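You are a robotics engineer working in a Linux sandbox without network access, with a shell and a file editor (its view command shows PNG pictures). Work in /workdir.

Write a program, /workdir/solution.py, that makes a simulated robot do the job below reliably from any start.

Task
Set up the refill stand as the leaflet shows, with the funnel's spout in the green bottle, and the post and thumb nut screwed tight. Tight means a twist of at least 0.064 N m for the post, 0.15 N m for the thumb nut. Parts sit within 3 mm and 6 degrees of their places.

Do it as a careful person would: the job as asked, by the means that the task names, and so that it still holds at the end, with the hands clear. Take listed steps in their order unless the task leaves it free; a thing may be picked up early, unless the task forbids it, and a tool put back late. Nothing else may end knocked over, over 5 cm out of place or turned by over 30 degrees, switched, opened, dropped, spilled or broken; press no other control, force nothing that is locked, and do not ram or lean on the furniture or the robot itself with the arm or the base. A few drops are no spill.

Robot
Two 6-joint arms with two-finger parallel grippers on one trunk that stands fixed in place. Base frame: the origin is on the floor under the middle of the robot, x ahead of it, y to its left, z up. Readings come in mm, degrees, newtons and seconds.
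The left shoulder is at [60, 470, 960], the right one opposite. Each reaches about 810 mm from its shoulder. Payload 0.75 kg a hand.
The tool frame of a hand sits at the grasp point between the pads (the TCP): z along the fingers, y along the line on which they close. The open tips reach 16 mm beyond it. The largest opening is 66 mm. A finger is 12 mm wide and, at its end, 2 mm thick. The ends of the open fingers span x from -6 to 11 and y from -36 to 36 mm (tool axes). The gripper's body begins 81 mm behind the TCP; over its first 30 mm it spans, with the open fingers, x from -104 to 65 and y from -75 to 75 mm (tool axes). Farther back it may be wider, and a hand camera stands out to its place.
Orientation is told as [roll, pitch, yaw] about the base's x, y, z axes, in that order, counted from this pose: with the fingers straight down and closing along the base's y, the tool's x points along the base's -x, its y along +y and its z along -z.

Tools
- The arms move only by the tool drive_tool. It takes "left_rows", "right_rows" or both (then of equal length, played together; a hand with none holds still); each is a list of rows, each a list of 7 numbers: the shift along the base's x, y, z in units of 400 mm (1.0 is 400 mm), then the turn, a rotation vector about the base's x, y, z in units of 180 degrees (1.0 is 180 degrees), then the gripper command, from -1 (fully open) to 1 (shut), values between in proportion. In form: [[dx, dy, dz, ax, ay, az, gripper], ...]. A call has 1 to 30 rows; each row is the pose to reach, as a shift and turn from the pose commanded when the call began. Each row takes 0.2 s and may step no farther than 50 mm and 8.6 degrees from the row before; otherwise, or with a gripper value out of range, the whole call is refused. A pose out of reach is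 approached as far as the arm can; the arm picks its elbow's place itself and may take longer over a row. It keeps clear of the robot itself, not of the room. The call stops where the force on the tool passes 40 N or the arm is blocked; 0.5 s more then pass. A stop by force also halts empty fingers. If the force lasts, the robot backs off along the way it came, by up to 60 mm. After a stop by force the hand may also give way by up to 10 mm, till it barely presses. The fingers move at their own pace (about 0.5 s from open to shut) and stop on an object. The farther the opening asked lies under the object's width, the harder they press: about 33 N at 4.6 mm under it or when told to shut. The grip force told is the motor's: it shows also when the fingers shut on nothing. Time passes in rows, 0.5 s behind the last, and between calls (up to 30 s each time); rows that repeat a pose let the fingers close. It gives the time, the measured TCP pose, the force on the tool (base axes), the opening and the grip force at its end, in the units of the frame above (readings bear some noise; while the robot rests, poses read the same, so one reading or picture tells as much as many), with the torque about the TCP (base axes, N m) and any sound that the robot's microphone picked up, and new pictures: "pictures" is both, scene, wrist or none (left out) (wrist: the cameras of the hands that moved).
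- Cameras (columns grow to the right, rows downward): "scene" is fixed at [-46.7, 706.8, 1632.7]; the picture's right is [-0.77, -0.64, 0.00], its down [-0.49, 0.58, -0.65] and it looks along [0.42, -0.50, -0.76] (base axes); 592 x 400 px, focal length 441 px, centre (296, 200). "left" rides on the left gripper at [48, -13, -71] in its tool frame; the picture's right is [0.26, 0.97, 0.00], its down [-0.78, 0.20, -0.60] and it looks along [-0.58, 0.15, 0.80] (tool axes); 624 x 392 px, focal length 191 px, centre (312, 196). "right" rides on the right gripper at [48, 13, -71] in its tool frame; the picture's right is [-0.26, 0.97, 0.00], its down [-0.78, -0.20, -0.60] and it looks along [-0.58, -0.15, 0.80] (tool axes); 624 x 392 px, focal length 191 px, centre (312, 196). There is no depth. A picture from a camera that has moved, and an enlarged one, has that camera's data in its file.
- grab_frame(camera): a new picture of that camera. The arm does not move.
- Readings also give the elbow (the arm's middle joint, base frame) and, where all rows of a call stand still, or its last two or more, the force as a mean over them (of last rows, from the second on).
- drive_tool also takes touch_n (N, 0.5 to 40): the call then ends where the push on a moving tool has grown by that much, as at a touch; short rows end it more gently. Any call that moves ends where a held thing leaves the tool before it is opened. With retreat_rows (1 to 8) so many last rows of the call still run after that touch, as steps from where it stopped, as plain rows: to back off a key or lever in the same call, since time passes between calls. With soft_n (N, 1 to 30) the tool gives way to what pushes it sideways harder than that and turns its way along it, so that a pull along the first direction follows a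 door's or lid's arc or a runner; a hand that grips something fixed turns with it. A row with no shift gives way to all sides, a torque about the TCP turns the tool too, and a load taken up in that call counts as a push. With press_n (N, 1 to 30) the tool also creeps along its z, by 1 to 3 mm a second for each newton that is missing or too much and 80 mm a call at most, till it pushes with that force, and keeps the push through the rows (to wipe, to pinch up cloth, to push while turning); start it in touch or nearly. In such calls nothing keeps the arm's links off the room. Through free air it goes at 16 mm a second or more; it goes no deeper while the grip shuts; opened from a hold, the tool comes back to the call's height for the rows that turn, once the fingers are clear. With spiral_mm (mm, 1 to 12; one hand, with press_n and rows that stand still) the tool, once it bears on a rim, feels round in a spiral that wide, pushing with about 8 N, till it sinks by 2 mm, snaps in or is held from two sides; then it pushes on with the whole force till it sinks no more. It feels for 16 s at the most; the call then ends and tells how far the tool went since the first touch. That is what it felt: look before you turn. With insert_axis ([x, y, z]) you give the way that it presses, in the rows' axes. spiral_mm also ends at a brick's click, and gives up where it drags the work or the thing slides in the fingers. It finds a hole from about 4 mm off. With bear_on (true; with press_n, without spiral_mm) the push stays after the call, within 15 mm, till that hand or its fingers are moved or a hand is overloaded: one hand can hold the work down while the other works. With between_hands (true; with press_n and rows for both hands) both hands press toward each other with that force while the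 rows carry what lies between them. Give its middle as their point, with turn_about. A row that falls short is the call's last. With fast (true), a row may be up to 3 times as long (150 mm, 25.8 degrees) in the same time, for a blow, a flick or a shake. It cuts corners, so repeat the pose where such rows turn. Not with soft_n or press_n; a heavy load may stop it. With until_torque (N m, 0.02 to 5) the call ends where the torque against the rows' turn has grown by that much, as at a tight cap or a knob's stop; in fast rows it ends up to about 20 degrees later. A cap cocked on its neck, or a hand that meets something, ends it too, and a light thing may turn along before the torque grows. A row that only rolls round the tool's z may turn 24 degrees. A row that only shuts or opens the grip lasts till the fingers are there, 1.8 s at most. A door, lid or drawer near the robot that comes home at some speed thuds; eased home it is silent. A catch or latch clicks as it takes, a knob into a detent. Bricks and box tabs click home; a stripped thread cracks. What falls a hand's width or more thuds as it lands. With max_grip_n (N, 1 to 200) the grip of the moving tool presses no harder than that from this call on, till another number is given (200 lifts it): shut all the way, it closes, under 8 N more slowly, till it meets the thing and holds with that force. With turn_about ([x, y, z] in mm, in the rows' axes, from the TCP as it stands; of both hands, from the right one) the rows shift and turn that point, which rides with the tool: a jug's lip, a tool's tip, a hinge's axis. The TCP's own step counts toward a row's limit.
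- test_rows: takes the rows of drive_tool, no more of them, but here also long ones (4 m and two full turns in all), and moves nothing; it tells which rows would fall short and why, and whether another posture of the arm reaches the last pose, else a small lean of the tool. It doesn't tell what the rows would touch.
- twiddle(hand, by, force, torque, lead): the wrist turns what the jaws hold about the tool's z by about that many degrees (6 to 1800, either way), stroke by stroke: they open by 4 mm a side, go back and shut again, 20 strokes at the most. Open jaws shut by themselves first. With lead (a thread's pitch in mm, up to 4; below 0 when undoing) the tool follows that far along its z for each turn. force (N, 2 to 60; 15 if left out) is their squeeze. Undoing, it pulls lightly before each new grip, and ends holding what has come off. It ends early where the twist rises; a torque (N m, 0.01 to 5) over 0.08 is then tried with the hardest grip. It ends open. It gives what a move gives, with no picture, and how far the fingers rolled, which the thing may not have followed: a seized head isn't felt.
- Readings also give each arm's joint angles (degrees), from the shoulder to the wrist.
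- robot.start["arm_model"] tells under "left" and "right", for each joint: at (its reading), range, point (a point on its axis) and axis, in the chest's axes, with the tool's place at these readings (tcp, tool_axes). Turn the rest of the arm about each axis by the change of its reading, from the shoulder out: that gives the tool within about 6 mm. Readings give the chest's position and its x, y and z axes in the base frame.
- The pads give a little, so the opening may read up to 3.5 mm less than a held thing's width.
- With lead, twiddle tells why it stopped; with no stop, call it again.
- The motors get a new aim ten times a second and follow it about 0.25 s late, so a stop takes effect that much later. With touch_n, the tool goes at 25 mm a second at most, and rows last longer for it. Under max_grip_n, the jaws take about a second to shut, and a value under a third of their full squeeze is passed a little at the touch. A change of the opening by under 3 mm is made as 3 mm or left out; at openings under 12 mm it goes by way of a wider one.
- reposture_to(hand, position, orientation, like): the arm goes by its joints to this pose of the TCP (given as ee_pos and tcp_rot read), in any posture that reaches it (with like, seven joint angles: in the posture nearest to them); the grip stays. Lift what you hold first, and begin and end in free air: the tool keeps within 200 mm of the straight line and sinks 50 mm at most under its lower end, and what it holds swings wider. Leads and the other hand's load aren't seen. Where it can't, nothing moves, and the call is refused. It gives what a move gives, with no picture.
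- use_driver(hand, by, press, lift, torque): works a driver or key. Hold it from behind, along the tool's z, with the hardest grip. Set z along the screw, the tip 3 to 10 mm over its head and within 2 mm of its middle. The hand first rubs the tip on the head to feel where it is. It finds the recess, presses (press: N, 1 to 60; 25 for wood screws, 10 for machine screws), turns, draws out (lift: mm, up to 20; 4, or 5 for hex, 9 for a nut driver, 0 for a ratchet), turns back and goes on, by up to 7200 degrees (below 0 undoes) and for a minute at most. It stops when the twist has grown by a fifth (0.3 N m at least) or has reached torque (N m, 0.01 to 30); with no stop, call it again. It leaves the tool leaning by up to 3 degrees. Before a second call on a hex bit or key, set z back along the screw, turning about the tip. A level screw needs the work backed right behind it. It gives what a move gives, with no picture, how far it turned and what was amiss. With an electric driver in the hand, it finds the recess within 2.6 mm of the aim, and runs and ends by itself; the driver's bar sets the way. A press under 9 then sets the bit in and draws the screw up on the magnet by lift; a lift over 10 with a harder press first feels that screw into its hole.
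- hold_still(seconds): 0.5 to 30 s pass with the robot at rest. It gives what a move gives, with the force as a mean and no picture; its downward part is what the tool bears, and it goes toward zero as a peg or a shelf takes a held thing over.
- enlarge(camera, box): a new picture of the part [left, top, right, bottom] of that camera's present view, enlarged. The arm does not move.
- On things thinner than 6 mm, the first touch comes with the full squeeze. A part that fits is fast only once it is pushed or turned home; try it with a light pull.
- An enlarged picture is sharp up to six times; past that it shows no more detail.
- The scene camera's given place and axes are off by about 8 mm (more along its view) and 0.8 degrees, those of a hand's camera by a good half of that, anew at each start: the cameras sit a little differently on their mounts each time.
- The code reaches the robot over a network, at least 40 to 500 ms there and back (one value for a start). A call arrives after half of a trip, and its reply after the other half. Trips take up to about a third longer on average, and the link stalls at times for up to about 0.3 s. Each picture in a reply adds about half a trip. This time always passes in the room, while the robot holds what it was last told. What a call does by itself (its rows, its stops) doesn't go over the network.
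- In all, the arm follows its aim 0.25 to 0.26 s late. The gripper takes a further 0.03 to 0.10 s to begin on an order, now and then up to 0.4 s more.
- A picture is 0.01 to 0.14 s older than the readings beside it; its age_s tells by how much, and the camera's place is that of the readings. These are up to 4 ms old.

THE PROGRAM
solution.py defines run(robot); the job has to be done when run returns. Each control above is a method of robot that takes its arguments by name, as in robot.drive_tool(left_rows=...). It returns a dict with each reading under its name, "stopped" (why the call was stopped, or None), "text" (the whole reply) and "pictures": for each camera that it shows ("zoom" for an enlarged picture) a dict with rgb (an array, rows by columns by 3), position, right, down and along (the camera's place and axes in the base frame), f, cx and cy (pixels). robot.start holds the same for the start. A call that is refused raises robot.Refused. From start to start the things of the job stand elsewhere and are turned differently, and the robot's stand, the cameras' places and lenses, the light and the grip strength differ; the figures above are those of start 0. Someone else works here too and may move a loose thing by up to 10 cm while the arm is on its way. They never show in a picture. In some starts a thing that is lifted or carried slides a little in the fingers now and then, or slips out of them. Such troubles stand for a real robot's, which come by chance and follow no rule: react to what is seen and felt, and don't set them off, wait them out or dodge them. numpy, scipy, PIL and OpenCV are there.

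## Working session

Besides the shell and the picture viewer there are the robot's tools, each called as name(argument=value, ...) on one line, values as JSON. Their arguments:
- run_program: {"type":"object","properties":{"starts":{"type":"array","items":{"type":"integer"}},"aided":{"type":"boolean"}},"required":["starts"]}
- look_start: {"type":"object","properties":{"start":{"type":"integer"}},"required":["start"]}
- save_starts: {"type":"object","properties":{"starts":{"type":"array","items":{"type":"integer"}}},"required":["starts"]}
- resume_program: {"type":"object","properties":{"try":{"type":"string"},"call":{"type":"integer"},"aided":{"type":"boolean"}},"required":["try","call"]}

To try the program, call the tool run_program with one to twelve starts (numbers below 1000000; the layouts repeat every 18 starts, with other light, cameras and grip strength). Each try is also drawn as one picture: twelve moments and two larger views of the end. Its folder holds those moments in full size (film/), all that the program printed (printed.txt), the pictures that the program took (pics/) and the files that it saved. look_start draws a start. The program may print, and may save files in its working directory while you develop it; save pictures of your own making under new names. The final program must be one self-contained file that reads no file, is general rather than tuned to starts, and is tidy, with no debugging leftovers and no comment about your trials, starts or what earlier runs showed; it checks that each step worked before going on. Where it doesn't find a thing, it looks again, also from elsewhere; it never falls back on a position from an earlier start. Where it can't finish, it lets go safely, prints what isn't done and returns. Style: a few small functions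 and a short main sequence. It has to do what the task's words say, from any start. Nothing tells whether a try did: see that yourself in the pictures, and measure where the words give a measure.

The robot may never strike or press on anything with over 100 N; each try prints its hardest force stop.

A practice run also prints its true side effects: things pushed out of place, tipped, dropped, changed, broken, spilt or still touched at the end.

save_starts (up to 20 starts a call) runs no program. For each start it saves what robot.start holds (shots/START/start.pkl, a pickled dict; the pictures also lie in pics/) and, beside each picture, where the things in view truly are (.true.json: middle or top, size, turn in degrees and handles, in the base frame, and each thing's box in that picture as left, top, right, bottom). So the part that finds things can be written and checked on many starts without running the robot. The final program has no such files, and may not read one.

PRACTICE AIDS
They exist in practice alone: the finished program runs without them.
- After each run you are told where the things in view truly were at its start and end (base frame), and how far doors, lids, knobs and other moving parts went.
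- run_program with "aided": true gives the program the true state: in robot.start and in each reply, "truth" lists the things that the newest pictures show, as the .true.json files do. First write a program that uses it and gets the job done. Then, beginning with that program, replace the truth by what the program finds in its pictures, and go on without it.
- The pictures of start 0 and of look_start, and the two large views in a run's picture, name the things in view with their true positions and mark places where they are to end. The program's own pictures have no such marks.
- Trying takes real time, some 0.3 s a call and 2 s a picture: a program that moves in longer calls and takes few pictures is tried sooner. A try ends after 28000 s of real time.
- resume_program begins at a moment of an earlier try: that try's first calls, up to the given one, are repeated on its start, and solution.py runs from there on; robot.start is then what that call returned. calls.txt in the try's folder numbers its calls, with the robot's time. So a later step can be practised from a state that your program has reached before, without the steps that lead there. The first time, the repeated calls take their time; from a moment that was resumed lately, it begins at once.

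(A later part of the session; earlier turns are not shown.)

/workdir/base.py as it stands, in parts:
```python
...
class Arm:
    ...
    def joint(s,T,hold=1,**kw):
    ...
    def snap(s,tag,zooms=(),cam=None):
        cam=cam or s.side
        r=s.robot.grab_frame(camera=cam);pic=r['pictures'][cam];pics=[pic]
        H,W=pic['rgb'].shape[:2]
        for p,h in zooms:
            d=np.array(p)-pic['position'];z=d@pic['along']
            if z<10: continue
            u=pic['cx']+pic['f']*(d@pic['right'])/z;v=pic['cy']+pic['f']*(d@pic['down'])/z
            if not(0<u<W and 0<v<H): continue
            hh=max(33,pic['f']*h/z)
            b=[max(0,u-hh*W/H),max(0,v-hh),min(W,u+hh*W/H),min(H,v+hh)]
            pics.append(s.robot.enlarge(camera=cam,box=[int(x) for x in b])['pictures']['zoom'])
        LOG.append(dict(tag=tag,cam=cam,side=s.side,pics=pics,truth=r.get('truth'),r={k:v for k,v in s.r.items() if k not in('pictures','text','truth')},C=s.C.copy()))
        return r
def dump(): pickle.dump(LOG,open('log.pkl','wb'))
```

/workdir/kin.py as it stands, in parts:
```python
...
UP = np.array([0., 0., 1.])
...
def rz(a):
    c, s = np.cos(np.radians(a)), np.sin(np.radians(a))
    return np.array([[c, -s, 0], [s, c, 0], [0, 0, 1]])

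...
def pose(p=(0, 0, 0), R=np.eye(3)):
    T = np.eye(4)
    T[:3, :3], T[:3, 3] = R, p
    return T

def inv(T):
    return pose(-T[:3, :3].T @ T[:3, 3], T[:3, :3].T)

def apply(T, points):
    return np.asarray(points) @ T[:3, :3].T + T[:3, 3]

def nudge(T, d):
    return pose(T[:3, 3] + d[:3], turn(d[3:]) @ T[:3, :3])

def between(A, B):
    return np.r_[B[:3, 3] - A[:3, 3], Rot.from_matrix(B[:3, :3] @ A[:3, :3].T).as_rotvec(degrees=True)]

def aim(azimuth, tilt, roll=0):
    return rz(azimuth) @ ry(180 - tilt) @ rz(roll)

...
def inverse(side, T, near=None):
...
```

run_program(starts=[0,7,12], aided=true)

```text
start 0: the program crashed; ended at 8 s after 5 calls; force stops 0; side effects: none; picture: runs/005_start0/film.png
truly, at the start (base frame, mm): stand foot middle [476.0, -77.0, 765.0], turned -34.0 degrees; spacer sleeve middle [511.0, -396.0, 815.0], turned -101.0 degrees; ring arm middle [440.0, -267.0, 771.0], turned -13.0 degrees; bottle cup middle [358.0, 284.0, 767.0], turned 124.0 degrees; refill bottle middle [444.0, 252.0, 802.0], turned 10.0 degrees; funnel middle [495.0, 86.0, 798.0], turned 38.0 degrees; strainer middle [523.0, 261.0, 766.0], turned 59.0 degrees; funnel lid middle [364.0, 83.0, 770.0], turned -75.0 degrees; post middle [531.0, -298.0, 839.0], turned -101.0 degrees; thumb nut middle [350.0, -367.0, 763.0], turned 123.0 degrees; post board middle [458.0, -330.0, 775.0], turned -101.0 degrees
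truly, at the end (base frame, mm): stand foot middle [476.0, -77.0, 765.0], turned -34.0 degrees; spacer sleeve middle [511.0, -396.0, 815.0], turned -101.0 degrees; ring arm middle [440.0, -267.0, 771.0], turned -13.0 degrees; bottle cup middle [358.0, 284.0, 767.0], turned 124.0 degrees; funnel middle [495.0, 86.0, 798.0], turned 38.0 degrees; strainer middle [523.0, 261.0, 766.0], turned 59.0 degrees; funnel lid middle [364.0, 83.0, 770.0], turned -75.0 degrees; post middle [531.0, -298.0, 839.0], turned -101.0 degrees; thumb nut middle [350.0, -367.0, 763.0], turned 123.0 degrees
Traceback (most recent call last):
  File "solution.py", line 125, in run
    R.snap('scene',[(T[k],110) for k in('stand foot','post board','funnel board')],cam='scene')
                     ~^^^
KeyError: 'post board'

start 7: the program crashed; ended at 8 s after 5 calls; force stops 0; side effects: none; picture: runs/005_start7/film.png
truly, at the start (base frame, mm): stand foot middle [491.0, -38.0, 765.0], turned 31.0 degrees; spacer sleeve middle [558.0, -328.0, 815.0], turned -89.0 degrees; ring arm middle [456.0, -349.0, 771.0], turned -172.0 degrees; bottle cup middle [433.0, 317.0, 768.0], turned 169.0 degrees; refill bottle middle [512.0, 332.0, 802.0], turned 34.0 degrees; funnel middle [561.0, 135.0, 798.0], turned -158.0 degrees; strainer middle [403.0, 114.0, 765.0], turned 91.0 degrees; funnel lid middle [481.0, 231.0, 770.0], turned -86.0 degrees; post middle [556.0, -228.0, 839.0], turned -89.0 degrees; thumb nut middle [392.0, -178.0, 762.0], turned 5.0 degrees; post board middle [492.0, -274.0, 775.0], turned -89.0 degrees; funnel board middle [485.0, 231.0, 781.0], turned -86.0 degrees; crumpled wet wipe middle [744.0, -176.0, 762.0], its own corners [[678.0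, -137.0, 778.0], [710.0, -213.0, 753.0], [780.0, -230.0, 770.0], [769.0, -133.0, 753.0]], 54% lying open
truly, at the end (base frame, mm): stand foot middle [491.0, -38.0, 765.0], turned 31.0 degrees; spacer sleeve middle [558.0, -328.0, 815.0], turned -89.0 degrees; ring arm middle [456.0, -349.0, 771.0], turned -172.0 degrees; bottle cup middle [433.0, 317.0, 768.0], turned 169.0 degrees; refill bottle middle [512.0, 332.0, 802.0], turned 34.0 degrees; funnel middle [561.0, 135.0, 798.0], turned -158.0 degrees; strainer middle [403.0, 114.0, 765.0], turned 91.0 degrees; funnel lid middle [481.0, 231.0, 770.0], turned -86.0 degrees; post middle [556.0, -228.0, 839.0], turned -89.0 degrees; thumb nut middle [392.0, -178.0, 762.0], turned 5.0 degrees
Traceback (most recent call last):
  File "solution.py", line 125, in run
    R.snap('scene',[(T[k],110) for k in('stand foot','post board','funnel board')],cam='scene')
                     ~^^^
KeyError: 'post board'

start 12: the program crashed; ended at 8 s after 5 calls; force stops 0; side effects: none; picture: runs/005_start12/film.png
truly, at the start (base frame, mm): stand foot middle [434.0, -105.0, 765.0], turned -158.0 degrees; spacer sleeve middle [478.0, -406.0, 815.0], turned -102.0 degrees; ring arm middle [418.0, -336.0, 771.0], turned -102.0 degrees; bottle cup middle [352.0, 227.0, 768.0], turned -85.0 degrees; refill bottle middle [465.0, 273.0, 802.0], turned 30.0 degrees; funnel middle [510.0, 165.0, 798.0], turned -63.0 degrees; strainer middle [408.0, 70.0, 766.0], turned 128.0 degrees; funnel lid middle [421.0, 175.0, 770.0], turned -85.0 degrees; post middle [499.0, -309.0, 839.0], turned -102.0 degrees; thumb nut middle [338.0, -347.0, 763.0], turned -129.0 degrees; funnel board middle [425.0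, 175.0, 781.0], turned -85.0 degrees; post board middle [426.0, -338.0, 775.0], turned -102.0 degrees; refill stand leaflet middle [733.0, 111.0, 883.0], turned -87.0 degrees; crumpled wet wipe middle [694.0, -226.0, 762.0], its own corners [[628.0, -187.0, 778.0], [660.0, -263.0, 753.0], [730.0, -280.0, 770.0], [719.0, -183.0, 753.0]], 54% lying open
truly, at the end (base frame, mm): stand foot middle [434.0, -105.0, 765.0], turned -158.0 degrees; spacer sleeve middle [478.0, -406.0, 815.0], turned -102.0 degrees; ring arm middle [418.0, -336.0, 771.0], turned -102.0 degrees; bottle cup middle [352.0, 227.0, 768.0], turned -85.0 degrees; refill bottle middle [465.0, 273.0, 802.0], turned 30.0 degrees; funnel middle [510.0, 165.0, 798.0], turned -63.0 degrees; strainer middle [408.0, 70.0, 766.0], turned 128.0 degrees; funnel lid middle [421.0, 175.0, 770.0], turned -85.0 degrees; post middle [499.0, -309.0, 839.0], turned -102.0 degrees; thumb nut middle [338.0, -347.0, 763.0], turned -129.0 degrees; post board middle [426.0, -338.0, 775.0], turned -102.0 degrees
Traceback (most recent call last):
  File "solution.py", line 125, in run
    R.snap('scene',[(T[k],110) for k in('stand foot','post board','funnel board')],cam='scene')
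                     ~^^^
KeyError: 'funnel board'
```

```bash
cd /workdir; ls runs runs/005*; ls -la runs/*/log.pkl
```

```text
runs:
002_start0
003_start0
004_start1
005_start0
005_start12
005_start7

runs/005_start0:
calls.txt
film
film.png
pics
printed.txt
solution.py

runs/005_start12:
calls.txt
film
film.png
pics
printed.txt
solution.py

runs/005_start7:
calls.txt
film
film.png
pics
printed.txt
solution.pyls: cannot access 'runs/*/log.pkl': No such file or directory
```

```bash
cd /workdir; sed -i "s/for k in('stand foot','post board','funnel board')\]/for k in('stand foot','ring arm','funnel') if k in T]/" exp.py; cat kin.py base.py exp.py > solution.py
```

```text
(no output)
```

run_program(starts=[0,7,12], aided=true)

```text
start 0: the program ran to its end; ended at 340 s after 245 calls; force stops 0; side effects: none; picture: runs/006_start0/film.png
truly, at the start (base frame, mm): stand foot middle [476.0, -77.0, 765.0], turned -34.0 degrees; spacer sleeve middle [511.0, -396.0, 815.0], turned -101.0 degrees; ring arm middle [440.0, -267.0, 771.0], turned -13.0 degrees; bottle cup middle [358.0, 284.0, 767.0], turned 124.0 degrees; refill bottle middle [444.0, 252.0, 802.0], turned 10.0 degrees; funnel middle [495.0, 86.0, 798.0], turned 38.0 degrees; strainer middle [523.0, 261.0, 766.0], turned 59.0 degrees; funnel lid middle [364.0, 83.0, 770.0], turned -75.0 degrees; post middle [531.0, -298.0, 839.0], turned -101.0 degrees; thumb nut middle [350.0, -367.0, 763.0], turned 123.0 degrees; post board middle [458.0, -330.0, 775.0], turned -101.0 degrees
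truly, at the end (base frame, mm): stand foot middle [476.0, -77.0, 765.0], turned -34.0 degrees; spacer sleeve middle [511.0, -396.0, 815.0], turned -101.0 degrees; ring arm middle [440.0, -267.0, 771.0], turned -13.0 degrees; bottle cup middle [358.0, 284.0, 767.0], turned 124.0 degrees; refill bottle middle [444.0, 252.0, 802.0], turned 10.0 degrees; funnel middle [495.0, 86.0, 798.0], turned 38.0 degrees; strainer middle [523.0, 261.0, 766.0], turned 59.0 degrees; funnel lid middle [364.0, 83.0, 770.0], turned -75.0 degrees; post middle [531.0, -298.0, 839.0], turned -101.0 degrees; thumb nut middle [350.0, -367.0, 763.0], turned 123.0 degrees

start 7: the program ran to its end; ended at 297 s after 246 calls; force stops 0; side effects: none; picture: runs/006_start7/film.png
truly, at the start (base frame, mm): stand foot middle [491.0, -38.0, 765.0], turned 31.0 degrees; spacer sleeve middle [558.0, -328.0, 815.0], turned -89.0 degrees; ring arm middle [456.0, -349.0, 771.0], turned -172.0 degrees; bottle cup middle [433.0, 317.0, 768.0], turned 169.0 degrees; refill bottle middle [512.0, 332.0, 802.0], turned 34.0 degrees; funnel middle [561.0, 135.0, 798.0], turned -158.0 degrees; strainer middle [403.0, 114.0, 765.0], turned 91.0 degrees; funnel lid middle [481.0, 231.0, 770.0], turned -86.0 degrees; post middle [556.0, -228.0, 839.0], turned -89.0 degrees; thumb nut middle [392.0, -178.0, 762.0], turned 5.0 degrees; post board middle [492.0, -274.0, 775.0], turned -89.0 degrees; funnel board middle [485.0, 231.0, 781.0], turned -86.0 degrees; crumpled wet wipe middle [744.0, -176.0, 762.0], its own corners [[678.0, -137.0, 778.0], [710.0, -213.0, 753.0], [780.0, -230.0, 770.0], [769.0, -133.0, 753.0]], 54% lying open
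truly, at the end (base frame, mm): stand foot middle [491.0, -38.0, 765.0], turned 31.0 degrees; spacer sleeve middle [558.0, -328.0, 815.0], turned -89.0 degrees; ring arm middle [456.0, -349.0, 771.0], turned -172.0 degrees; bottle cup middle [433.0, 317.0, 768.0], turned 169.0 degrees; refill bottle middle [512.0, 332.0, 802.0], turned 34.0 degrees; funnel middle [561.0, 135.0, 798.0], turned -158.0 degrees; strainer middle [403.0, 114.0, 765.0], turned 91.0 degrees; funnel lid middle [481.0, 231.0, 770.0], turned -86.0 degrees; post middle [556.0, -228.0, 839.0], turned -89.0 degrees; thumb nut middle [392.0, -178.0, 762.0], turned 5.0 degrees

start 12: the program ran to its end; ended at 278 s after 246 calls; force stops 0; side effects: none; picture: runs/006_start12/film.png
truly, at the start (base frame, mm): stand foot middle [434.0, -105.0, 765.0], turned -158.0 degrees; spacer sleeve middle [478.0, -406.0, 815.0], turned -102.0 degrees; ring arm middle [418.0, -336.0, 771.0], turned -102.0 degrees; bottle cup middle [352.0, 227.0, 768.0], turned -85.0 degrees; refill bottle middle [465.0, 273.0, 802.0], turned 30.0 degrees; funnel middle [510.0, 165.0, 798.0], turned -63.0 degrees; strainer middle [408.0, 70.0, 766.0], turned 128.0 degrees; funnel lid middle [421.0, 175.0, 770.0], turned -85.0 degrees; post middle [499.0, -309.0, 839.0], turned -102.0 degrees; thumb nut middle [338.0, -347.0, 763.0], turned -129.0 degrees; funnel board middle [425.0, 175.0, 781.0], turned -85.0 degrees; post board middle [426.0, -338.0, 775.0], turned -102.0 degrees; refill stand leaflet middle [733.0, 111.0, 883.0], turned -87.0 degrees; crumpled wet wipe middle [694.0, -226.0, 762.0], its own corners [[628.0, -187.0, 778.0], [660.0, -263.0, 753.0], [730.0, -280.0, 770.0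], [719.0, -183.0, 753.0]], 54% lying open
truly, at the end (base frame, mm): stand foot middle [434.0, -105.0, 765.0], turned -158.0 degrees; spacer sleeve middle [478.0, -406.0, 815.0], turned -102.0 degrees; ring arm middle [418.0, -336.0, 771.0], turned -102.0 degrees; bottle cup middle [352.0, 227.0, 768.0], turned -85.0 degrees; refill bottle middle [465.0, 273.0, 802.0], turned 30.0 degrees; funnel middle [510.0, 165.0, 798.0], turned -63.0 degrees; strainer middle [408.0, 70.0, 766.0], turned 128.0 degrees; funnel lid middle [421.0, 175.0, 770.0], turned -85.0 degrees; post middle [499.0, -309.0, 839.0], turned -102.0 degrees; thumb nut middle [338.0, -347.0, 763.0], turned -129.0 degrees; post board middle [426.0, -338.0, 775.0], turned -102.0 degrees
```

```bash
cd /workdir; ls -la runs/*/log.pkl; df -h /workdir | tail -1
```

```text
-rw-r--r-- 1 agent agent 91270113 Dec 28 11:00 runs/006_start0/log.pkl
-rw-r--r-- 1 agent agent 92003767 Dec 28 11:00 runs/006_start12/log.pkl
-rw-r--r-- 1 agent agent 91980427 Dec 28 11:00 runs/006_start7/log.pkl
/dev/vda        252G  1.9G   80G   3% /
```

```bash
cd /workdir; cat > shapes.py <<'E'
TABLE, BOARD = 750., 756.

def lathe(*profile, x=0., y=0.):
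    return 'lathe', np.array([x, y, 0.]), np.array(profile, float)

def box(x0, x1, y0, y1, z0, z1, bevel=0.5):
    return 'box', np.array([[x0, y0, z0], [x1, y1, z1]], float), bevel

STUD, RECESS = -50., 30.
SHAPES = {
    'foot': [box(-85, 85, -50, 50, 0, 16, 1.5),
             lathe((4, 16), (4, 29), (3, 30), (0, 30), x=STUD),
             lathe((40, 16), (30.5, 16), (29.5, 15), (29.5, 11), (0, 11), x=RECESS)],
    'post': [lathe((0, 0), (6, 0), (6, 145), (4, 146), (4, 164), (2.5, 166), (0, 166))],
    'sleeve': [lathe((6.5, 0), (11, 0), (11, 118), (6.5, 118), (6.5, 0))],
    'cup': [lathe((0, 0), (28, 0), (29, 1), (29, 23), (28, 24), (21, 24), (19.5, 22.5), (19.5, 4), (0, 4))],
    'bottle': [lathe((0, 0), (17, 0), (19, 2), (19, 76), (9.5, 81), (9.5, 92), (7.5, 92), (7.5, 70), (0, 70))],
    'arm': [lathe((6.5, 0), (12, 0), (12, 30), (6.5, 30), (6.5, 0)),
            lathe((17, 0), (23, 0), (23, 10), (17, 10), (17, 0), x=80),
            box(10, 58, -7, 7, 0, 10)],
    'nut': [lathe((4, 0), (14, 0), (14, 14), (4, 14), (4, 0))],
    'funnel': [lathe((0, 0), (4, 0), (5, 20), (16, 38), (16, 46), (29, 70), (29, 84), (26.5, 84), (26.5, 72), (14, 48), (0, 30))],
    'strainer': [lathe((0, 0), (25.5, 0), (25.5, 9), (29, 9), (29, 21), (24.5, 21), (23.5, 20), (23.5, 2), (0, 2))],
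    'lid': [lathe((0, 0), (23, 0), (23, 6), (29, 6), (29, 10), (6, 10), (6, 16), (9, 18), (9, 28), (0, 28))],
    'post board': [box(-95, 95, -105, 105, 0, 6), lathe((10, 6), (10, 51), (7, 51), (7, 6), x=-45, y=65)],
    'funnel board': [box(-105, 105, -95, 95, 0, 6), lathe((19, 6), (19, 62), (15, 62), (15, 6), x=45, y=50)],
}
E
cat > vis.py <<'E'
import cv2

def lathe_edges(profile, eye, step):
    run = np.diff(profile, axis=0)
    length = np.linalg.norm(run, axis=1)
    normal = run[:, ::-1] * [1, -1] / length[:, None]
    away, bearing = np.hypot(eye[0], eye[1]) + 1e-6, np.arctan2(eye[1], eye[0])
    out = []
    for k, (r, z) in enumerate(profile):
        if r == 0:
            continue
        a = np.linspace(0, 2 * np.pi, max(10, int(2 * np.pi * r / step)), endpoint=False)
        sides = normal[max(k - 1, 0):k + 1]
        facing = (np.outer(away * np.cos(a - bearing) - r, sides[:, 0]) + (eye[2] - z) * sides[:, 1]) > 0
        outline = facing[:, 0] != facing[:, -1]
        keep = outline | (facing.all(1) & (sides[0] @ sides[-1] < 0.9))
        c, s, bulge = np.cos(a[keep]), np.sin(a[keep]), sides.mean(0) * 0.2
        o = np.ones_like(c)
        out.append(np.c_[r * c, r * s, z * o, -s, c, 0 * o, bulge[0] * c, bulge[0] * s, bulge[1] * o, outline[keep], k * o])
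    for k, (nr, nz) in enumerate(normal):
        c = (nr * profile[k, 0] + nz * (profile[k, 1] - eye[2])) / (nr * away) if nr > 0.05 else 2
        if abs(c) < 1:
            n = int(length[k] / step) + 1
            r, z = (profile[k] + np.outer((np.arange(n) + 0.5) / n, run[k])).T
            for a in bearing + np.arccos(c) * np.array([-1, 1]):
                radial = np.array([np.cos(a), np.sin(a), 0])
                rest = np.r_[(radial * run[k, 0] + UP * run[k, 1]) / length[k], (radial * nr + UP * nz) * 0.2, 1, k + 0.5]
                out.append(np.c_[np.outer(r, radial) + np.outer(z, UP), np.tile(rest, (n, 1))])
    return np.vstack(out)

def box_edges(corners, bevel, eye, step):
    out = []
    for along in range(3):
        i, j = (along + 1) % 3, (along + 2) % 3
        lo, hi = corners[:, along] + [bevel + 1, -bevel - 1]
        n = int((hi - lo) / step) + 1
        for a in (0, 1):
            for b in (0, 1):
                p, sign = np.zeros(3), np.zeros(3)
                sign[i], sign[j] = 2 * a - 1, 2 * b - 1
                p[i], p[j] = corners[a, i], corners[b, j]
                p -= sign * bevel
                sight = (eye - p) * sign
                if (sight[i] > 0) == (sight[j] > 0):
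                    continue
                bulge = np.zeros(3)
                bulge[i], bulge[j] = abs(sight[j]), abs(sight[i])
                bulge *= sign / np.linalg.norm(bulge)
                points = np.tile(p + bulge * bevel, (n, 1))
                points[:, along] = lo + (hi - lo) * (np.arange(n) + 0.5) / n
                out.append(np.c_[points, np.tile(np.r_[np.eye(3)[along], sign * 0.8, 1, 10 * along + 2 * a + b], (n, 1))])
    return np.vstack(out)

def edges(name, eye, step):
    out = []
    for k, (kind, a, b) in enumerate(SHAPES[name]):
        e = lathe_edges(b, eye - a, step) if kind == 'lathe' else box_edges(a, b, eye, step)
        if kind == 'lathe':
            e[:, :3] += a
        e[:, 10] += 100 * k
        out.append(e)
    return np.vstack(out)

def first_hit(name, eye, rays):
    """How far along each ray, in ray lengths, the part is first met."""
    best = np.full(len(rays), np.inf)
    rays = np.where(np.abs(rays) < 1e-9, 1e-9, rays)
    for kind, a, b in SHAPES[name]:
        if kind == 'box':
            top = a - [[0, 0, 0], [0, 0, 5]] if name == 'foot' else a
            t = (top[:, None] + np.array([[[1]], [[-1]]]) * b * 0.4 - eye) / rays
            enter, leave = t.min(0).max(1), t.max(0).min(1)
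            best = np.minimum(best, np.where((enter < leave) & (enter > 0), enter, np.inf))
            continue
        o = eye - a
        flat, cross = (rays[:, :2] ** 2).sum(1), rays[:, :2] @ o[:2]
        near = np.nonzero(o[:2] @ o[:2] - cross ** 2 / flat < b[:, 0].max() ** 2)[0]
        flat, cross, dz = flat[near, None], cross[near, None], rays[near, 2:]
        r0, z0 = b[:-1].T
        dr, rise = np.diff(b, axis=0).T
        rise = np.where(rise == 0, 0.01, rise)
        slope = dr / rise
        at = r0 + slope * (o[2] - z0)
        A, B, C = flat - (slope * dz) ** 2, cross - at * slope * dz, o[:2] @ o[:2] - at ** 2
        root = B * B - A * C
        t = (-B + np.sqrt(np.abs(root)) * np.array([-1, 1])[:, None, None]) / A
        s = (o[2] + t * dz - z0) / rise
        t[(root < 0) | (s < 0) | (s > 1) | (t < 0)] = np.inf
        best[near] = np.minimum(best[near], t.min((0, 2), initial=np.inf))
    return best

class Picture:
    def __init__(self, shot):
        self.rgb = shot['rgb']
        self.soft = cv2.GaussianBlur(np.sqrt(self.rgb.astype(np.float32) + 6) * 16, (0, 0), 0.7)
        self.f, self.centre = shot['f'], np.array([shot['cx'], shot['cy']]) - 0.5
        self.size = np.array(self.rgb.shape[1::-1])
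        U, _, V = np.linalg.svd(np.column_stack([shot['right'], shot['down'], shot['along']]))
        self.told = pose(shot['position'], U @ V)
        self.free = np.ones(self.rgb.shape[:2], np.uint8)

    def pixels(self, local):
        return self.centre + self.f * local[..., :2] / np.maximum(local[..., 2:], 1e-3)

    def shows(self, uv, margin=3):
        inside = ((uv > margin) & (uv < self.size - 1 - margin)).all(-1)
        at = np.clip(uv, 0, self.size - 1).round().astype(int)
        return inside & (self.free[at[..., 1], at[..., 0]] > 0)

def sample(image, uv):
    uv = uv.astype(np.float32)
    return cv2.remap(image, uv[..., 0], uv[..., 1], cv2.INTER_LINEAR, borderMode=cv2.BORDER_REPLICATE)

def visible_edges(pic, camera, name, world, spacing=4):
    """Points of a part's edges that the picture shows (part frame), their normals in it, and their kind."""
    T = world[name]
    eye = apply(inv(T), camera[:3, 3])
    e = edges(name, eye, max(0.6, spacing * np.linalg.norm(eye - [0, 0, 20]) / pic.f))
    local = inv(camera) @ T
    p = apply(local, e[:, :3])
    e = e[(p[:, 2] > 15) & pic.shows(pic.pixels(p))]
    for other, To in world.items():
        if len(e):
            o = apply(inv(To), camera[:3, 3])
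            rays = apply(inv(To) @ T, e[:, :3] + e[:, 6:9]) - o
            e = e[first_hit(other, o, rays) > 1 - 0.5 / np.linalg.norm(rays, axis=1)]
    d = pic.pixels(apply(local, e[:, :3] + 0.1 * e[:, 3:6])) - pic.pixels(apply(local, e[:, :3]))
    d /= np.linalg.norm(d, axis=1, keepdims=True) + 1e-9
    return e, d[:, ::-1] * [1, -1]

def edge_strength(pic, uv, normal, reach):
    """Colour contrast across each edge point at whole-pixel offsets up to reach."""
    line = uv[:, None] + normal[:, None] * np.arange(-reach - 1, reach + 2)[:, None]
    along = normal[:, None, ::-1] * [1.5, -1.5]
    colour = sum(sample(pic.soft, line + k * along) for k in (-1, 0, 1)) / 3
    step = colour[:, 2:] - colour[:, :-2]
    grey = step.mean(2, keepdims=True)
    return np.sqrt(grey[..., 0] ** 2 + 2 * ((step - grey) ** 2).sum(2)) * pic.shows(line[:, 1:-1], 1)

def edge_peaks(strength):
    a, b, c = strength[:, :-2], strength[:, 1:-1], strength[:, 2:]
    peak = (b > a) & (b >= c) & (a > 0) & (c > 0)
    offset = np.arange(b.shape[1]) - b.shape[1] // 2 + 0.5 * (a - c) / np.minimum(a - 2 * b + c, -1e-6) * peak
    return offset, peak * np.clip((b - 4) / 16, 0, 1) * (0.6 + 0.4 * np.minimum(b / 60, 1))

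class Body:
    """A part or a camera: its pose and how far that may be off."""
    def __init__(self, T, mm=(5, 5, 5), deg=(3, 3, 3)):
        self.T, self.prior = T.copy(), T.copy()
        self.info = np.diag(1 / np.r_[np.ones(3) * mm, np.ones(3) * deg] ** 2)
        self.score = self.seen = 0

def match(views, parts, names, reach):
    world = {n: b.T for n, b in parts.items()}
    found = []
    for pic, camera in views:
        for name in names:
            e, normal = visible_edges(pic, camera.T, name, world)
            if len(e) > 3:
                local = apply(inv(camera.T) @ world[name], e[:, :3])
                uv, scale = pic.pixels(local), pic.f / np.median(local[:, 2])
                offset, weight = edge_peaks(edge_strength(pic, uv, normal, int(min(reach * scale, 60)) + 4))
                found.append((pic, camera, name, e, normal, (uv * normal).sum(1)[:, None] + offset, weight, scale))
    return found

def solve(found, parts, widths):
    bodies = list({id(b): b for f in found for b in (f[1], parts[f[2]])}.values())
    slot = {id(b): np.arange(6) + 6 * k for k, b in enumerate(bodies)}
    H = np.zeros((6 * len(bodies),) * 2)
    for width in widths:
        H, g = H * 0, np.zeros(len(H))
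        for b in bodies:
            k = slot[id(b)]
            H[np.ix_(k, k)], g[k], b.score, b.seen = b.info, -b.info @ between(b.prior, b.T), 0, 0
        for pic, camera, name, e, normal, place, weight, scale in found:
            part = parts[name]
            P = apply(part.T, e[:, :3])
            local = apply(inv(camera.T), P)
            miss = place - (pic.pixels(local) * normal).sum(1)[:, None]
            sigma = np.hypot(width * scale, 0.7)
            w = weight * np.exp(-0.5 * (miss / sigma) ** 2)
            total = w.sum(1)
            residual = (w * miss).sum(1) / (total + 1e-9)
            trust = total / (total + 0.15) * np.where(e[:, 9] > 0, 1, 0.5)
            z = local[:, 2:]
            d = pic.f / z * np.c_[normal, -(normal * local[:, :2]).sum(1) / z[:, 0]] @ camera.T[:3, :3].T
            J = np.c_[d, np.radians(np.cross(P - part.T[:3, 3], d)), -d, -np.radians(np.cross(P - camera.T[:3, 3], d))]
            W = trust / (0.5 ** 2 + (0.5 * width * scale) ** 2) / max(1, len(e) / 60)
            k = np.r_[slot[id(part)], slot[id(camera)]]
            H[np.ix_(k, k)] += J.T @ (J * W[:, None])
            g[k] += J.T @ (W * residual)
            outline = e[:, 9] > 0
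            for b in part, camera:
                b.score += (total / (total + 0.15))[outline].sum()
                b.seen += outline.sum()
        change = np.linalg.solve(H, g) if bodies else 0
        for b in bodies:
            b.T = nudge(b.T, change[slot[id(b)]] * 1.3)
    cov = np.linalg.inv(H)
    for b in bodies:
        b.score, b.cov = b.score / max(b.seen, 1), cov[np.ix_(slot[id(b)], slot[id(b)])]

def fit(views, parts, names=None, reach=4.):
    """Moves cameras and parts till the parts' edges lie on the pictures' edges; reach is the first error in mm."""
    while True:
        found = match(views, parts, names or list(parts), 2.5 * reach)
        last = reach < 0.6
        solve(found, parts, [0.2] * 4 if last else np.geomspace(reach, reach / 3, 5))
        if last:
            return found
        reach /= 3
E
cat > dev.py <<'E'
import pickle,sys,json,glob,time
for _m in ('kin','shapes','vis'): exec(open(f'/workdir/{_m}.py').read())
np.set_printoptions(precision=2,suppress=True,linewidth=170)
SH={'stand foot':'foot','spacer sleeve':'sleeve','ring arm':'arm','bottle cup':'cup','refill bottle':'bottle','funnel lid':'lid','thumb nut':'nut','post board':'post board','funnel board':'funnel board','funnel':'funnel','post':'post','strainer':'strainer'}
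def truth_pose(t):
    R=rz(t['yaw']);off=np.array([34.5 if t['name']=='ring arm' else 0,0,t['size'][2]/2])
    p=np.array(t['centre'])-R@off
    if not t['tilt']: p[2]=t['foot_top_z'][0]
    return pose(p,R)
def draw(pic,cam,parts,sc=2,names=None):
    im=cv2.resize(pic.rgb,None,fx=sc,fy=sc,interpolation=cv2.INTER_CUBIC)
    world={n:b.T for n,b in parts.items()}
    for n in names or parts:
        e,_=visible_edges(pic,cam.T,n,world)
        for uv,o in zip(pic.pixels(apply(inv(cam.T)@world[n],e[:,:3])),e[:,9]):
            cv2.circle(im,tuple(((uv+.5)*sc*16-8).round().astype(int).tolist()),12,(255,0,255) if o else (0,255,255),-1,cv2.LINE_AA,4)
    return im
def save(path,ims,cols=2):
    h=max(i.shape[0] for i in ims);w=max(i.shape[1] for i in ims)
    M=np.zeros((h*((len(ims)+cols-1)//cols),w*cols,3),np.uint8)
    for k,i in enumerate(ims): M[k//cols*h:k//cols*h+i.shape[0],k%cols*w:k%cols*w+i.shape[1]]=i
    cv2.imwrite(path,M[...,::-1])
def loadpic(f):
    d=json.load(open(f[:-4]+'.json'));d['rgb']=cv2.imread(f)[...,::-1].copy();return Picture(d)
E
cat > t1.py <<'E'
from dev import *
T={}
for f in glob.glob('shots/1/pics/*.true.json'):
    for t in json.load(open(f))['things']:
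        if t['name'] in SH: T[t['name']]=t
print({n:t['size'] for n,t in T.items()})
parts={SH[n]:Body(truth_pose(t),(.5,.5,.05),(.02,.02,.4)) for n,t in T.items()}
pics=[loadpic(f'runs/004_start1/pics/{k:03d}_zoom.png') for k in range(4,14)]
p0=loadpic('runs/004_start1/pics/003_scene.png')
cam=Body(p0.told,8,1)
t=time.time()
fit([(p0,cam)],parts,reach=12);print(between(p0.told,cam.T),cam.score,time.time()-t)
fit([(p,cam) for p in pics+[p0]],parts,reach=1.5);print(between(p0.told,cam.T),cam.score,time.time()-t)
for n,b in parts.items(): print(n,between(b.prior,b.T),round(b.score,2))
save('v/a.png',[draw(pics[k],cam,parts,1.5) for k in (0,1,2,3,4,5)])
save('v/b.png',[draw(pics[k],cam,parts,1.5) for k in (6,7,8,9)]+[draw(p0,cam,parts,1.5)])
E
python3 t1.py
```

```text
{'stand foot': [170.0, 100.0, 30.0], 'spacer sleeve': [22.0, 22.0, 118.0], 'ring arm': [115.0, 46.0, 30.0], 'bottle cup': [58.0, 58.0, 24.0], 'refill bottle': [38.0, 38.0, 92.0], 'funnel': [58.0, 58.0, 84.0], 'strainer': [58.0, 58.0, 21.0], 'funnel lid': [58.0, 58.0, 28.0], 'post': [12.0, 12.0, 166.0], 'thumb nut': [28.0, 28.0, 14.0], 'funnel board': [210.0, 210.0, 62.0], 'post board': [190.0, 210.0, 51.0]}
[-1.31 -6.65  3.03  0.08 -0.17  0.53] 0.6742094498058313 0.19706296920776367
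[-2.73 -4.76 -2.04 -0.2  -0.36  0.53] 0.5951589826963533 0.832040548324585
foot [ 0.63 -1.11 -0.05  0.07 -0.02 -1.16] 0.56
sleeve [ 1.02 -3.46  0.04 -0.01  0.01 -0.  ] 0.85
arm [-1.39  4.12 -0.07  0.02 -0.    1.61] 0.42
cup [-0.81  0.63  0.02 -0.01 -0.    0.  ] 0.82
bottle [ 0.21  1.78 -0.01 -0.    0.01  0.  ] 0.62
funnel [-0.13  0.17  0.01 -0.01 -0.02  0.  ] 0.57
strainer [-0.19  0.53  0.01 -0.01 -0.01  0.  ] 0.76
lid [-0.18  1.82 -0.01 -0.01 -0.    0.  ] 0.51
post [ 0.18 -0.57  0.01 -0.    0.02 -0.  ] 0.8
nut [ 0.11 -1.68  0.02  0.    0.   -0.  ] 0.74
funnel board [ 0.6   0.92 -0.04  0.05 -0.01 -0.4 ] 0.18
post board [-0.06 -3.12  0.07 -0.    0.03  0.11] 0.74
```

View /workdir/v/a.png

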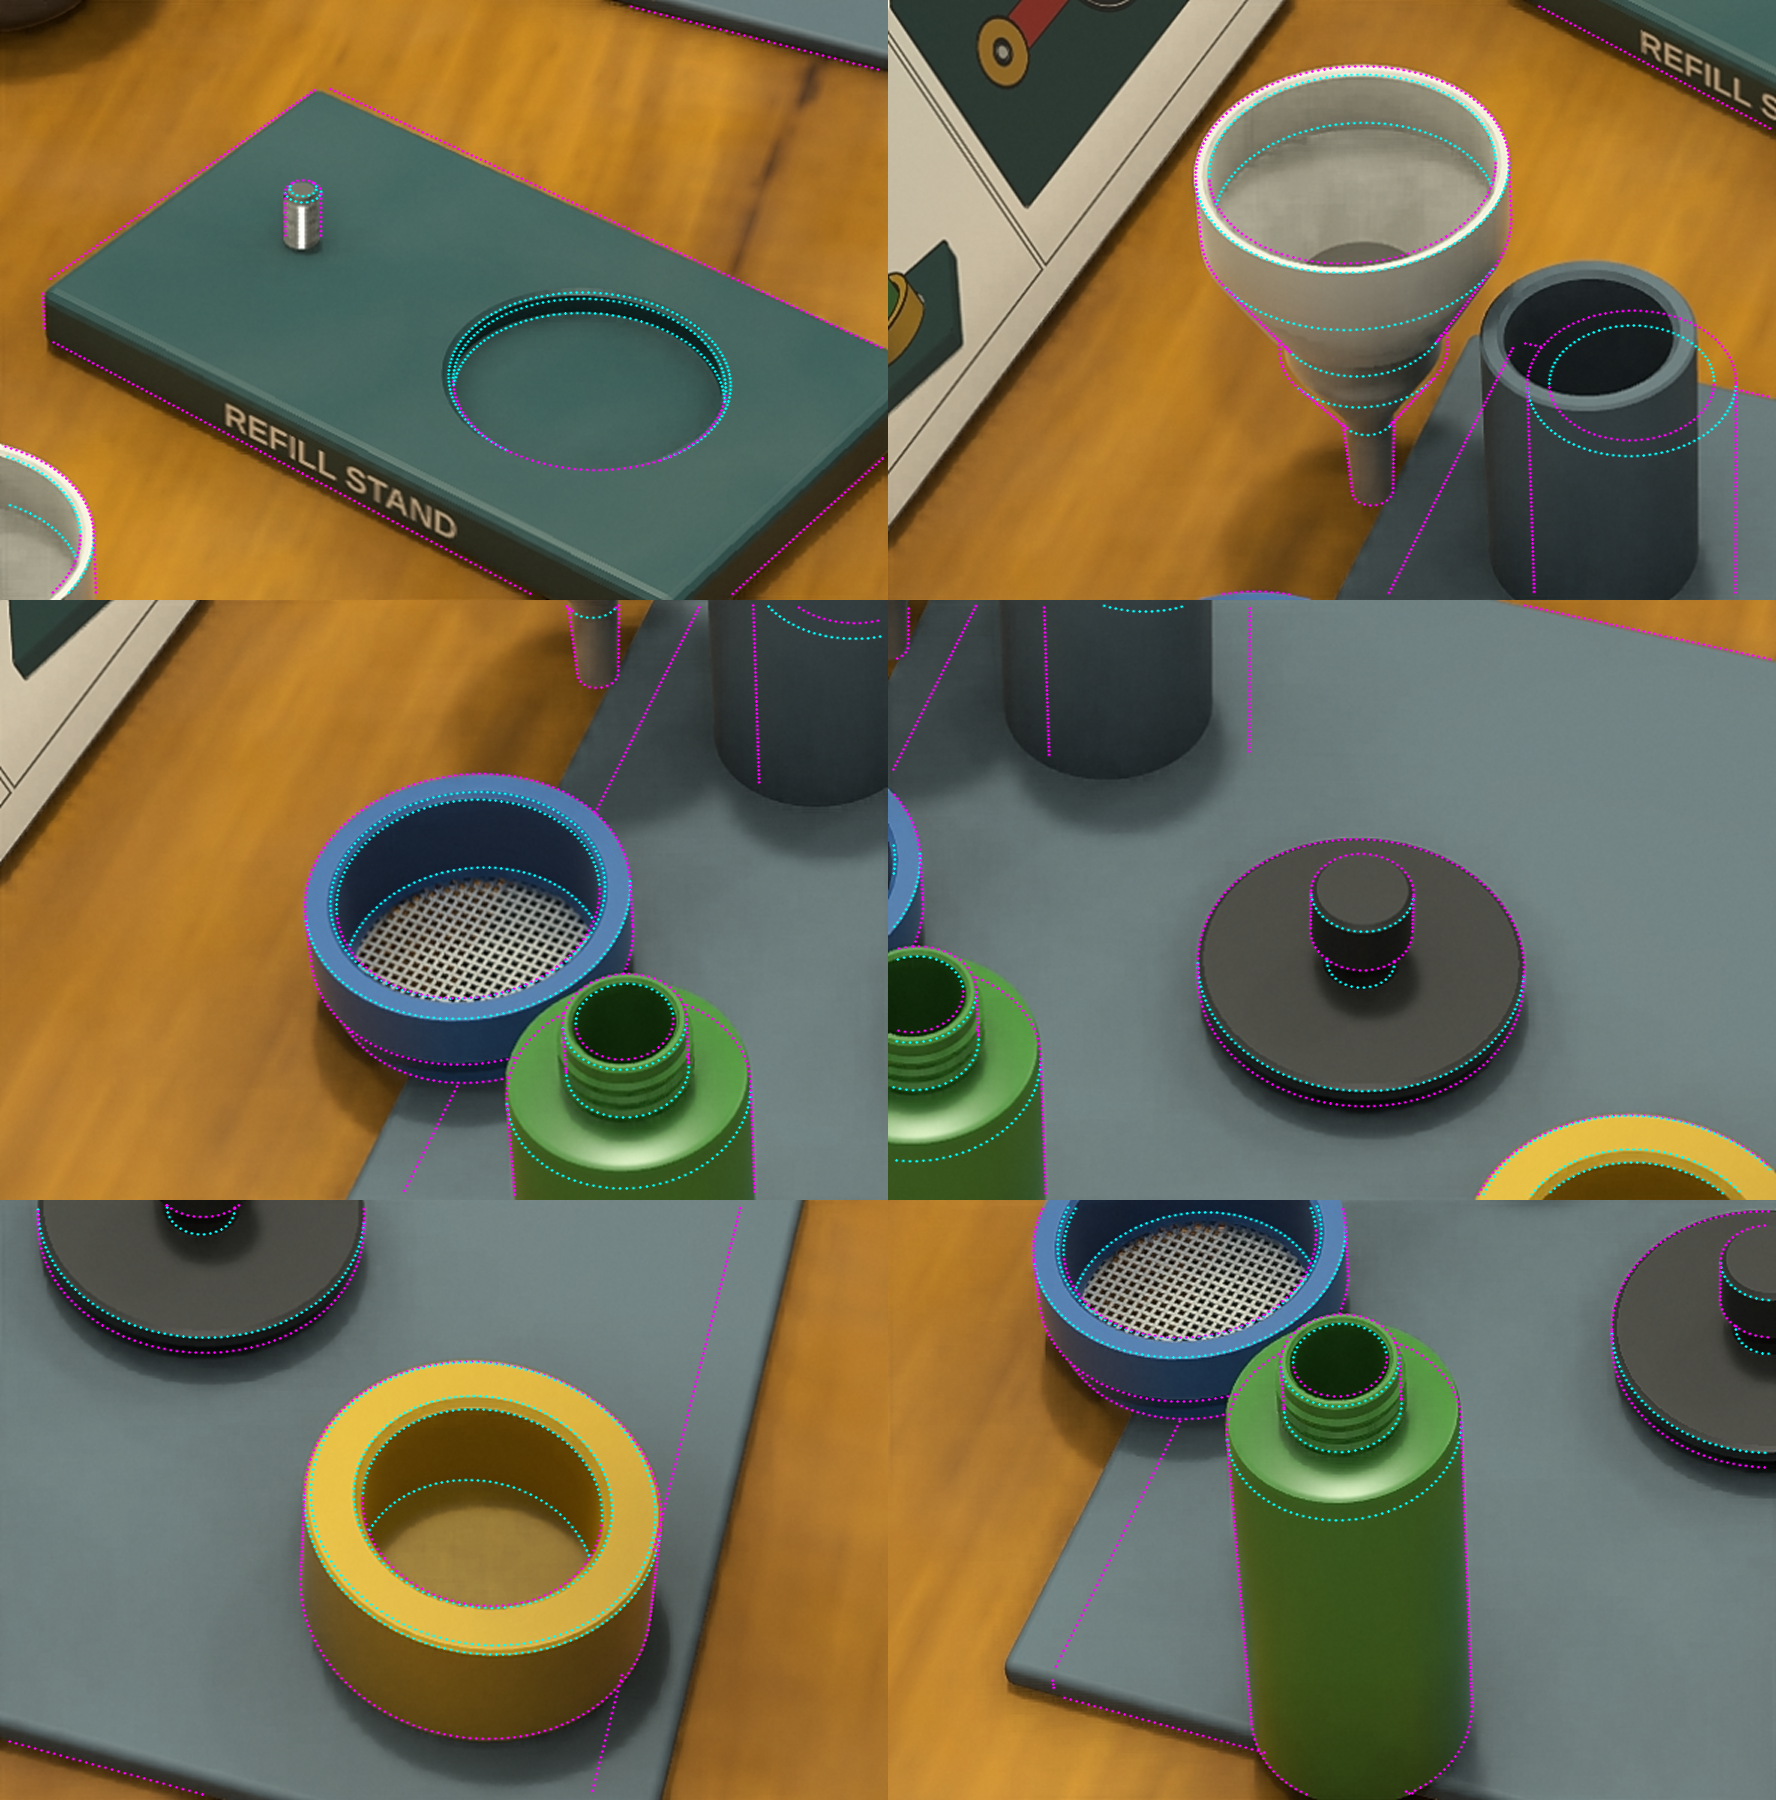

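```bash
cd /workdir; cat > exp.py <<'E'
def run(robot):
    R=Arm(robot,'right');L=Arm(robot,'left')
    park={'left':pose([200,450,1100],aim(0,0)),'right':pose([200,-450,1100],aim(0,0))}
    for A in (L,R): A.step([0,0,60]);A.joint(park[A.side])
    P=dict(foot=[434,-105,765],stud=[480,-86,772],rec=[406,-116,765],sleeve=[478,-406,860],sl2=[478,-406,770],arm=[418,-336,771],cup=[352,227,768],bottle=[465,273,820],funnel=[510,165,798],strainer=[408,70,766],lid=[421,175,770],post=[499,-309,905],holder=[499,-309,780],nut=[338,-347,763],tube=[480,130,790])
    H=dict(foot=90,stud=20,rec=40,sleeve=25,sl2=25,arm=60,cup=38,bottle=50,funnel=55,strainer=38,lid=38,post=25,holder=35,nut=22,tube=45)
    def view(A,p,az,tilt,names):
        T=pose(p,aim(az,tilt))
        if inverse(A.side,T) is None: print('no',p);return
        A.joint(T)
        A.step([0,0,0])
        A.snap('geo',[(np.array(P[n]),H[n]*1.15) for n in names])
    L.joint(pose([330,230,950],aim(0,0)))
    left=['cup','bottle','funnel','strainer','lid','tube']
    for p,az,tilt in (([300,230,860],0,0),([340,170,850],0,15),([380,170,840],0,0),([330,90,850],0,0),([400,80,850],-20,0),([380,230,850],0,0),([470,240,910],-20,0),([500,170,910],-30,0),([380,200,880],-20,25),([400,160,860],0,25),([300,170,900],-20,20)):
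        view(L,p,az,tilt,left)
    L.step([0,0,100]);L.joint(park['left'])
    R.joint(pose([330,-200,1000],aim(20,0)))
    for p,az,tilt in (([380,-130,900],20,0),([400,-115,830],20,0),([460,-100,850],30,0),([360,-150,830],40,20),([420,-120,830],90,0)):
        view(R,p,az,tilt,['foot','stud','rec'])
    for p,az,tilt in (([320,-250,900],0,0),([300,-340,830],0,0),([350,-340,830],0,0),([390,-340,850],0,0),([390,-340,900],0,25),([400,-350,980],0,10),([480,-350,990],0,0),([380,-350,1000],0,25)):
        view(R,p,az,tilt,['sleeve','sl2','arm','post','holder','nut'])
    R.joint(park['right'])
    dump()
E
cat kin.py base.py exp.py > solution.py
```

```text
(no output)
```

run_program(starts=[12], aided=true)

```text
start 12: the program ran to its end; ended at 89 s after 202 calls; force stops 0; side effects: none; picture: runs/007_start12/film.png
truly, at the start (base frame, mm): stand foot middle [434.0, -105.0, 765.0], turned -158.0 degrees; spacer sleeve middle [478.0, -406.0, 815.0], turned -102.0 degrees; ring arm middle [418.0, -336.0, 771.0], turned -102.0 degrees; bottle cup middle [352.0, 227.0, 768.0], turned -85.0 degrees; refill bottle middle [465.0, 273.0, 802.0], turned 30.0 degrees; funnel middle [510.0, 165.0, 798.0], turned -63.0 degrees; strainer middle [408.0, 70.0, 766.0], turned 128.0 degrees; funnel lid middle [421.0, 175.0, 770.0], turned -85.0 degrees; post middle [499.0, -309.0, 839.0], turned -102.0 degrees; thumb nut middle [338.0, -347.0, 763.0], turned -129.0 degrees; funnel board middle [425.0, 175.0, 781.0], turned -85.0 degrees; post board middle [426.0, -338.0, 775.0], turned -102.0 degrees; refill stand leaflet middle [733.0, 111.0, 883.0], turned -87.0 degrees; crumpled wet wipe middle [694.0, -226.0, 762.0], its own corners [[628.0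, -187.0, 778.0], [660.0, -263.0, 753.0], [730.0, -280.0, 770.0], [719.0, -183.0, 753.0]], 54% lying open
truly, at the end (base frame, mm): stand foot middle [434.0, -105.0, 765.0], turned -158.0 degrees; spacer sleeve middle [478.0, -406.0, 815.0], turned -102.0 degrees; ring arm middle [418.0, -336.0, 771.0], turned -102.0 degrees; bottle cup middle [352.0, 227.0, 768.0], turned -85.0 degrees; refill bottle middle [465.0, 273.0, 802.0], turned 30.0 degrees; funnel middle [521.0, 209.0, 771.0], turned -69.0 degrees; strainer middle [408.0, 70.0, 766.0], turned 128.0 degrees; funnel lid middle [421.0, 175.0, 770.0], turned -85.0 degrees; post middle [499.0, -309.0, 839.0], turned -102.0 degrees; thumb nut middle [338.0, -347.0, 763.0], turned -129.0 degrees; post board middle [426.0, -338.0, 775.0], turned -102.0 degrees
truly, parts that move: night lotion flip lid turns from 0 (shut) to 150 (open) degrees: -0 at the start, -0 to -0 on the way, -0 at the end; elbow rub flip lid turns from 0 (shut) to 150 (open) degrees: -0 at the start, -0 to -0 on the way, -0 at the end; hand lotion flip lid turns from 0 (shut) to 150 (open) degrees: -0 at the start, -0 to -0 on the way, -0 at the end
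```

```bash
cd /workdir; python3 - <<'E'
import re
s=open('shapes.py').read()
s=s.replace("box(-105, 105, -95, 95, 0, 6), lathe((19, 6), (19, 62), (15, 62), (15, 6), x=45, y=50)","box(-105, 105, -105, 105, 0, 6), lathe((19, 6), (19, 62), (15, 62), (15, 6), x=55, y=65)")
s=s.replace("lathe((0, 0), (28, 0), (29, 1), (29, 23), (28, 24), (21, 24), (19.5, 22.5), (19.5, 4), (0, 4))","lathe((19.5, 0), (28, 0), (29, 1), (29, 23.3), (28.3, 24), (21, 24), (19.5, 22.5), (19.5, 0))")
s=s.replace("(19, 76), (9.5, 81)","(19, 80), (9.5, 82)")
open('shapes.py','w').write(s)
E
cat > t2.py <<'E'
from dev import *
L=pickle.load(open('runs/007_start12/log.pkl','rb'))
for i,l in enumerate(L): print(i,l['side'],l['r'][l['side']+'_ee_pos'],len(l['pics']),[round(p['f']/190.8,1) for p in l['pics']],[t['centre'] for t in l['truth'] if t['name']=='funnel'])
save('v/a.png',[cv2.resize(l['pics'][0]['rgb'],None,fx=.5,fy=.5,interpolation=cv2.INTER_AREA) for l in L],5)
E
python3 t2.py
```

```text
0 left [300.6, 230.8, 868.0] 7 [1.0, 4.6, 4.1, 4.2, 4.9, 5.4, 4.8] [[510.0, 165.0, 798.0]]
1 left [335.7, 173.6, 851.7] 7 [1.0, 3.8, 3.9, 4.1, 4.2, 4.8, 4.6] [[510.0, 165.0, 798.0]]
2 left [377.3, 172.4, 843.3] 7 [1.0, 3.3, 3.1, 3.2, 3.6, 4.0, 3.6] [[510.0, 165.0, 798.0]]
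3 left [327.6, 92.4, 852.8] 7 [1.0, 4.4, 3.9, 4.0, 4.7, 5.2, 4.6] [[510.0, 165.0, 798.0]]
4 left [398.7, 85.2, 850.3] 7 [1.0, 3.1, 2.5, 3.1, 3.8, 3.8, 3.6] [[510.0, 165.0, 798.0]]
5 left [376.8, 230.5, 848.3] 7 [1.0, 3.2, 3.0, 3.2, 3.5, 3.9, 3.5] [[510.0, 165.0, 798.0]]
6 left [466.3, 243.1, 909.2] 6 [1.0, 2.8, 3.4, 4.2, 4.2, 3.9] [[510.0, 165.0, 798.0]]
7 left [496.7, 172.6, 910.7] 6 [1.0, 2.3, 3.0, 4.0, 3.7, 3.6] [[521.0, 209.0, 771.0]]
8 left [379.2, 199.1, 876.7] 7 [1.0, 2.7, 3.2, 3.9, 4.4, 4.2, 4.5] [[521.0, 209.0, 771.0]]
9 left [397.9, 162.9, 863.1] 7 [1.0, 2.4, 3.2, 3.5, 3.1, 3.6, 3.7] [[521.0, 209.0, 771.0]]
10 left [300.8, 167.8, 901.6] 7 [1.0, 4.6, 4.5, 5.2, 5.9, 5.9, 5.9] [[521.0, 209.0, 771.0]]
11 right [379.2, -132.6, 899.0] 4 [1.0, 2.3, 5.9, 4.7] [[521.0, 209.0, 771.0]]
12 right [395.7, -116.5, 827.5] 4 [1.0, 1.6, 5.9, 3.2] [[521.0, 209.0, 771.0]]
13 right [457.2, -101.9, 847.7] 4 [1.0, 1.4, 5.9, 2.7] [[521.0, 209.0, 771.0]]
14 right [359.1, -153.6, 823.1] 4 [1.0, 1.9, 5.9, 3.7] [[521.0, 209.0, 771.0]]
15 right [417.6, -121.1, 829.3] 4 [1.0, 1.5, 5.9, 3.1] [[521.0, 209.0, 771.0]]
16 right [319.9, -252.7, 898.9] 7 [1.0, 5.9, 5.9, 3.8, 5.9, 5.9, 5.9] [[521.0, 209.0, 771.0]]
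17 right [297.2, -343.2, 832.0] 6 [1.0, 5.9, 5.9, 3.0, 5.9, 5.9] [[521.0, 209.0, 771.0]]
18 right [346.6, -343.6, 833.2] 6 [1.0, 5.4, 5.9, 2.6, 5.4, 5.6] [[521.0, 209.0, 771.0]]
19 right [388.4, -343.3, 851.3] 6 [1.0, 5.0, 5.9, 2.5, 5.2, 5.2] [[521.0, 209.0, 771.0]]
20 right [389.7, -342.1, 899.2] 6 [1.0, 5.9, 5.9, 2.6, 5.9, 5.9] [[521.0, 209.0, 771.0]]
21 right [397.4, -350.5, 979.3] 7 [1.0, 5.9, 5.9, 3.6, 5.9, 5.9, 5.9] [[521.0, 209.0, 771.0]]
22 right [479.7, -350.8, 988.2] 6 [1.0, 5.9, 5.9, 3.3, 5.6, 5.9] [[521.0, 209.0, 771.0]]
23 right [379.2, -351.7, 998.6] 6 [1.0, 5.9, 5.9, 3.4, 5.9, 5.9] [[521.0, 209.0, 771.0]]
```

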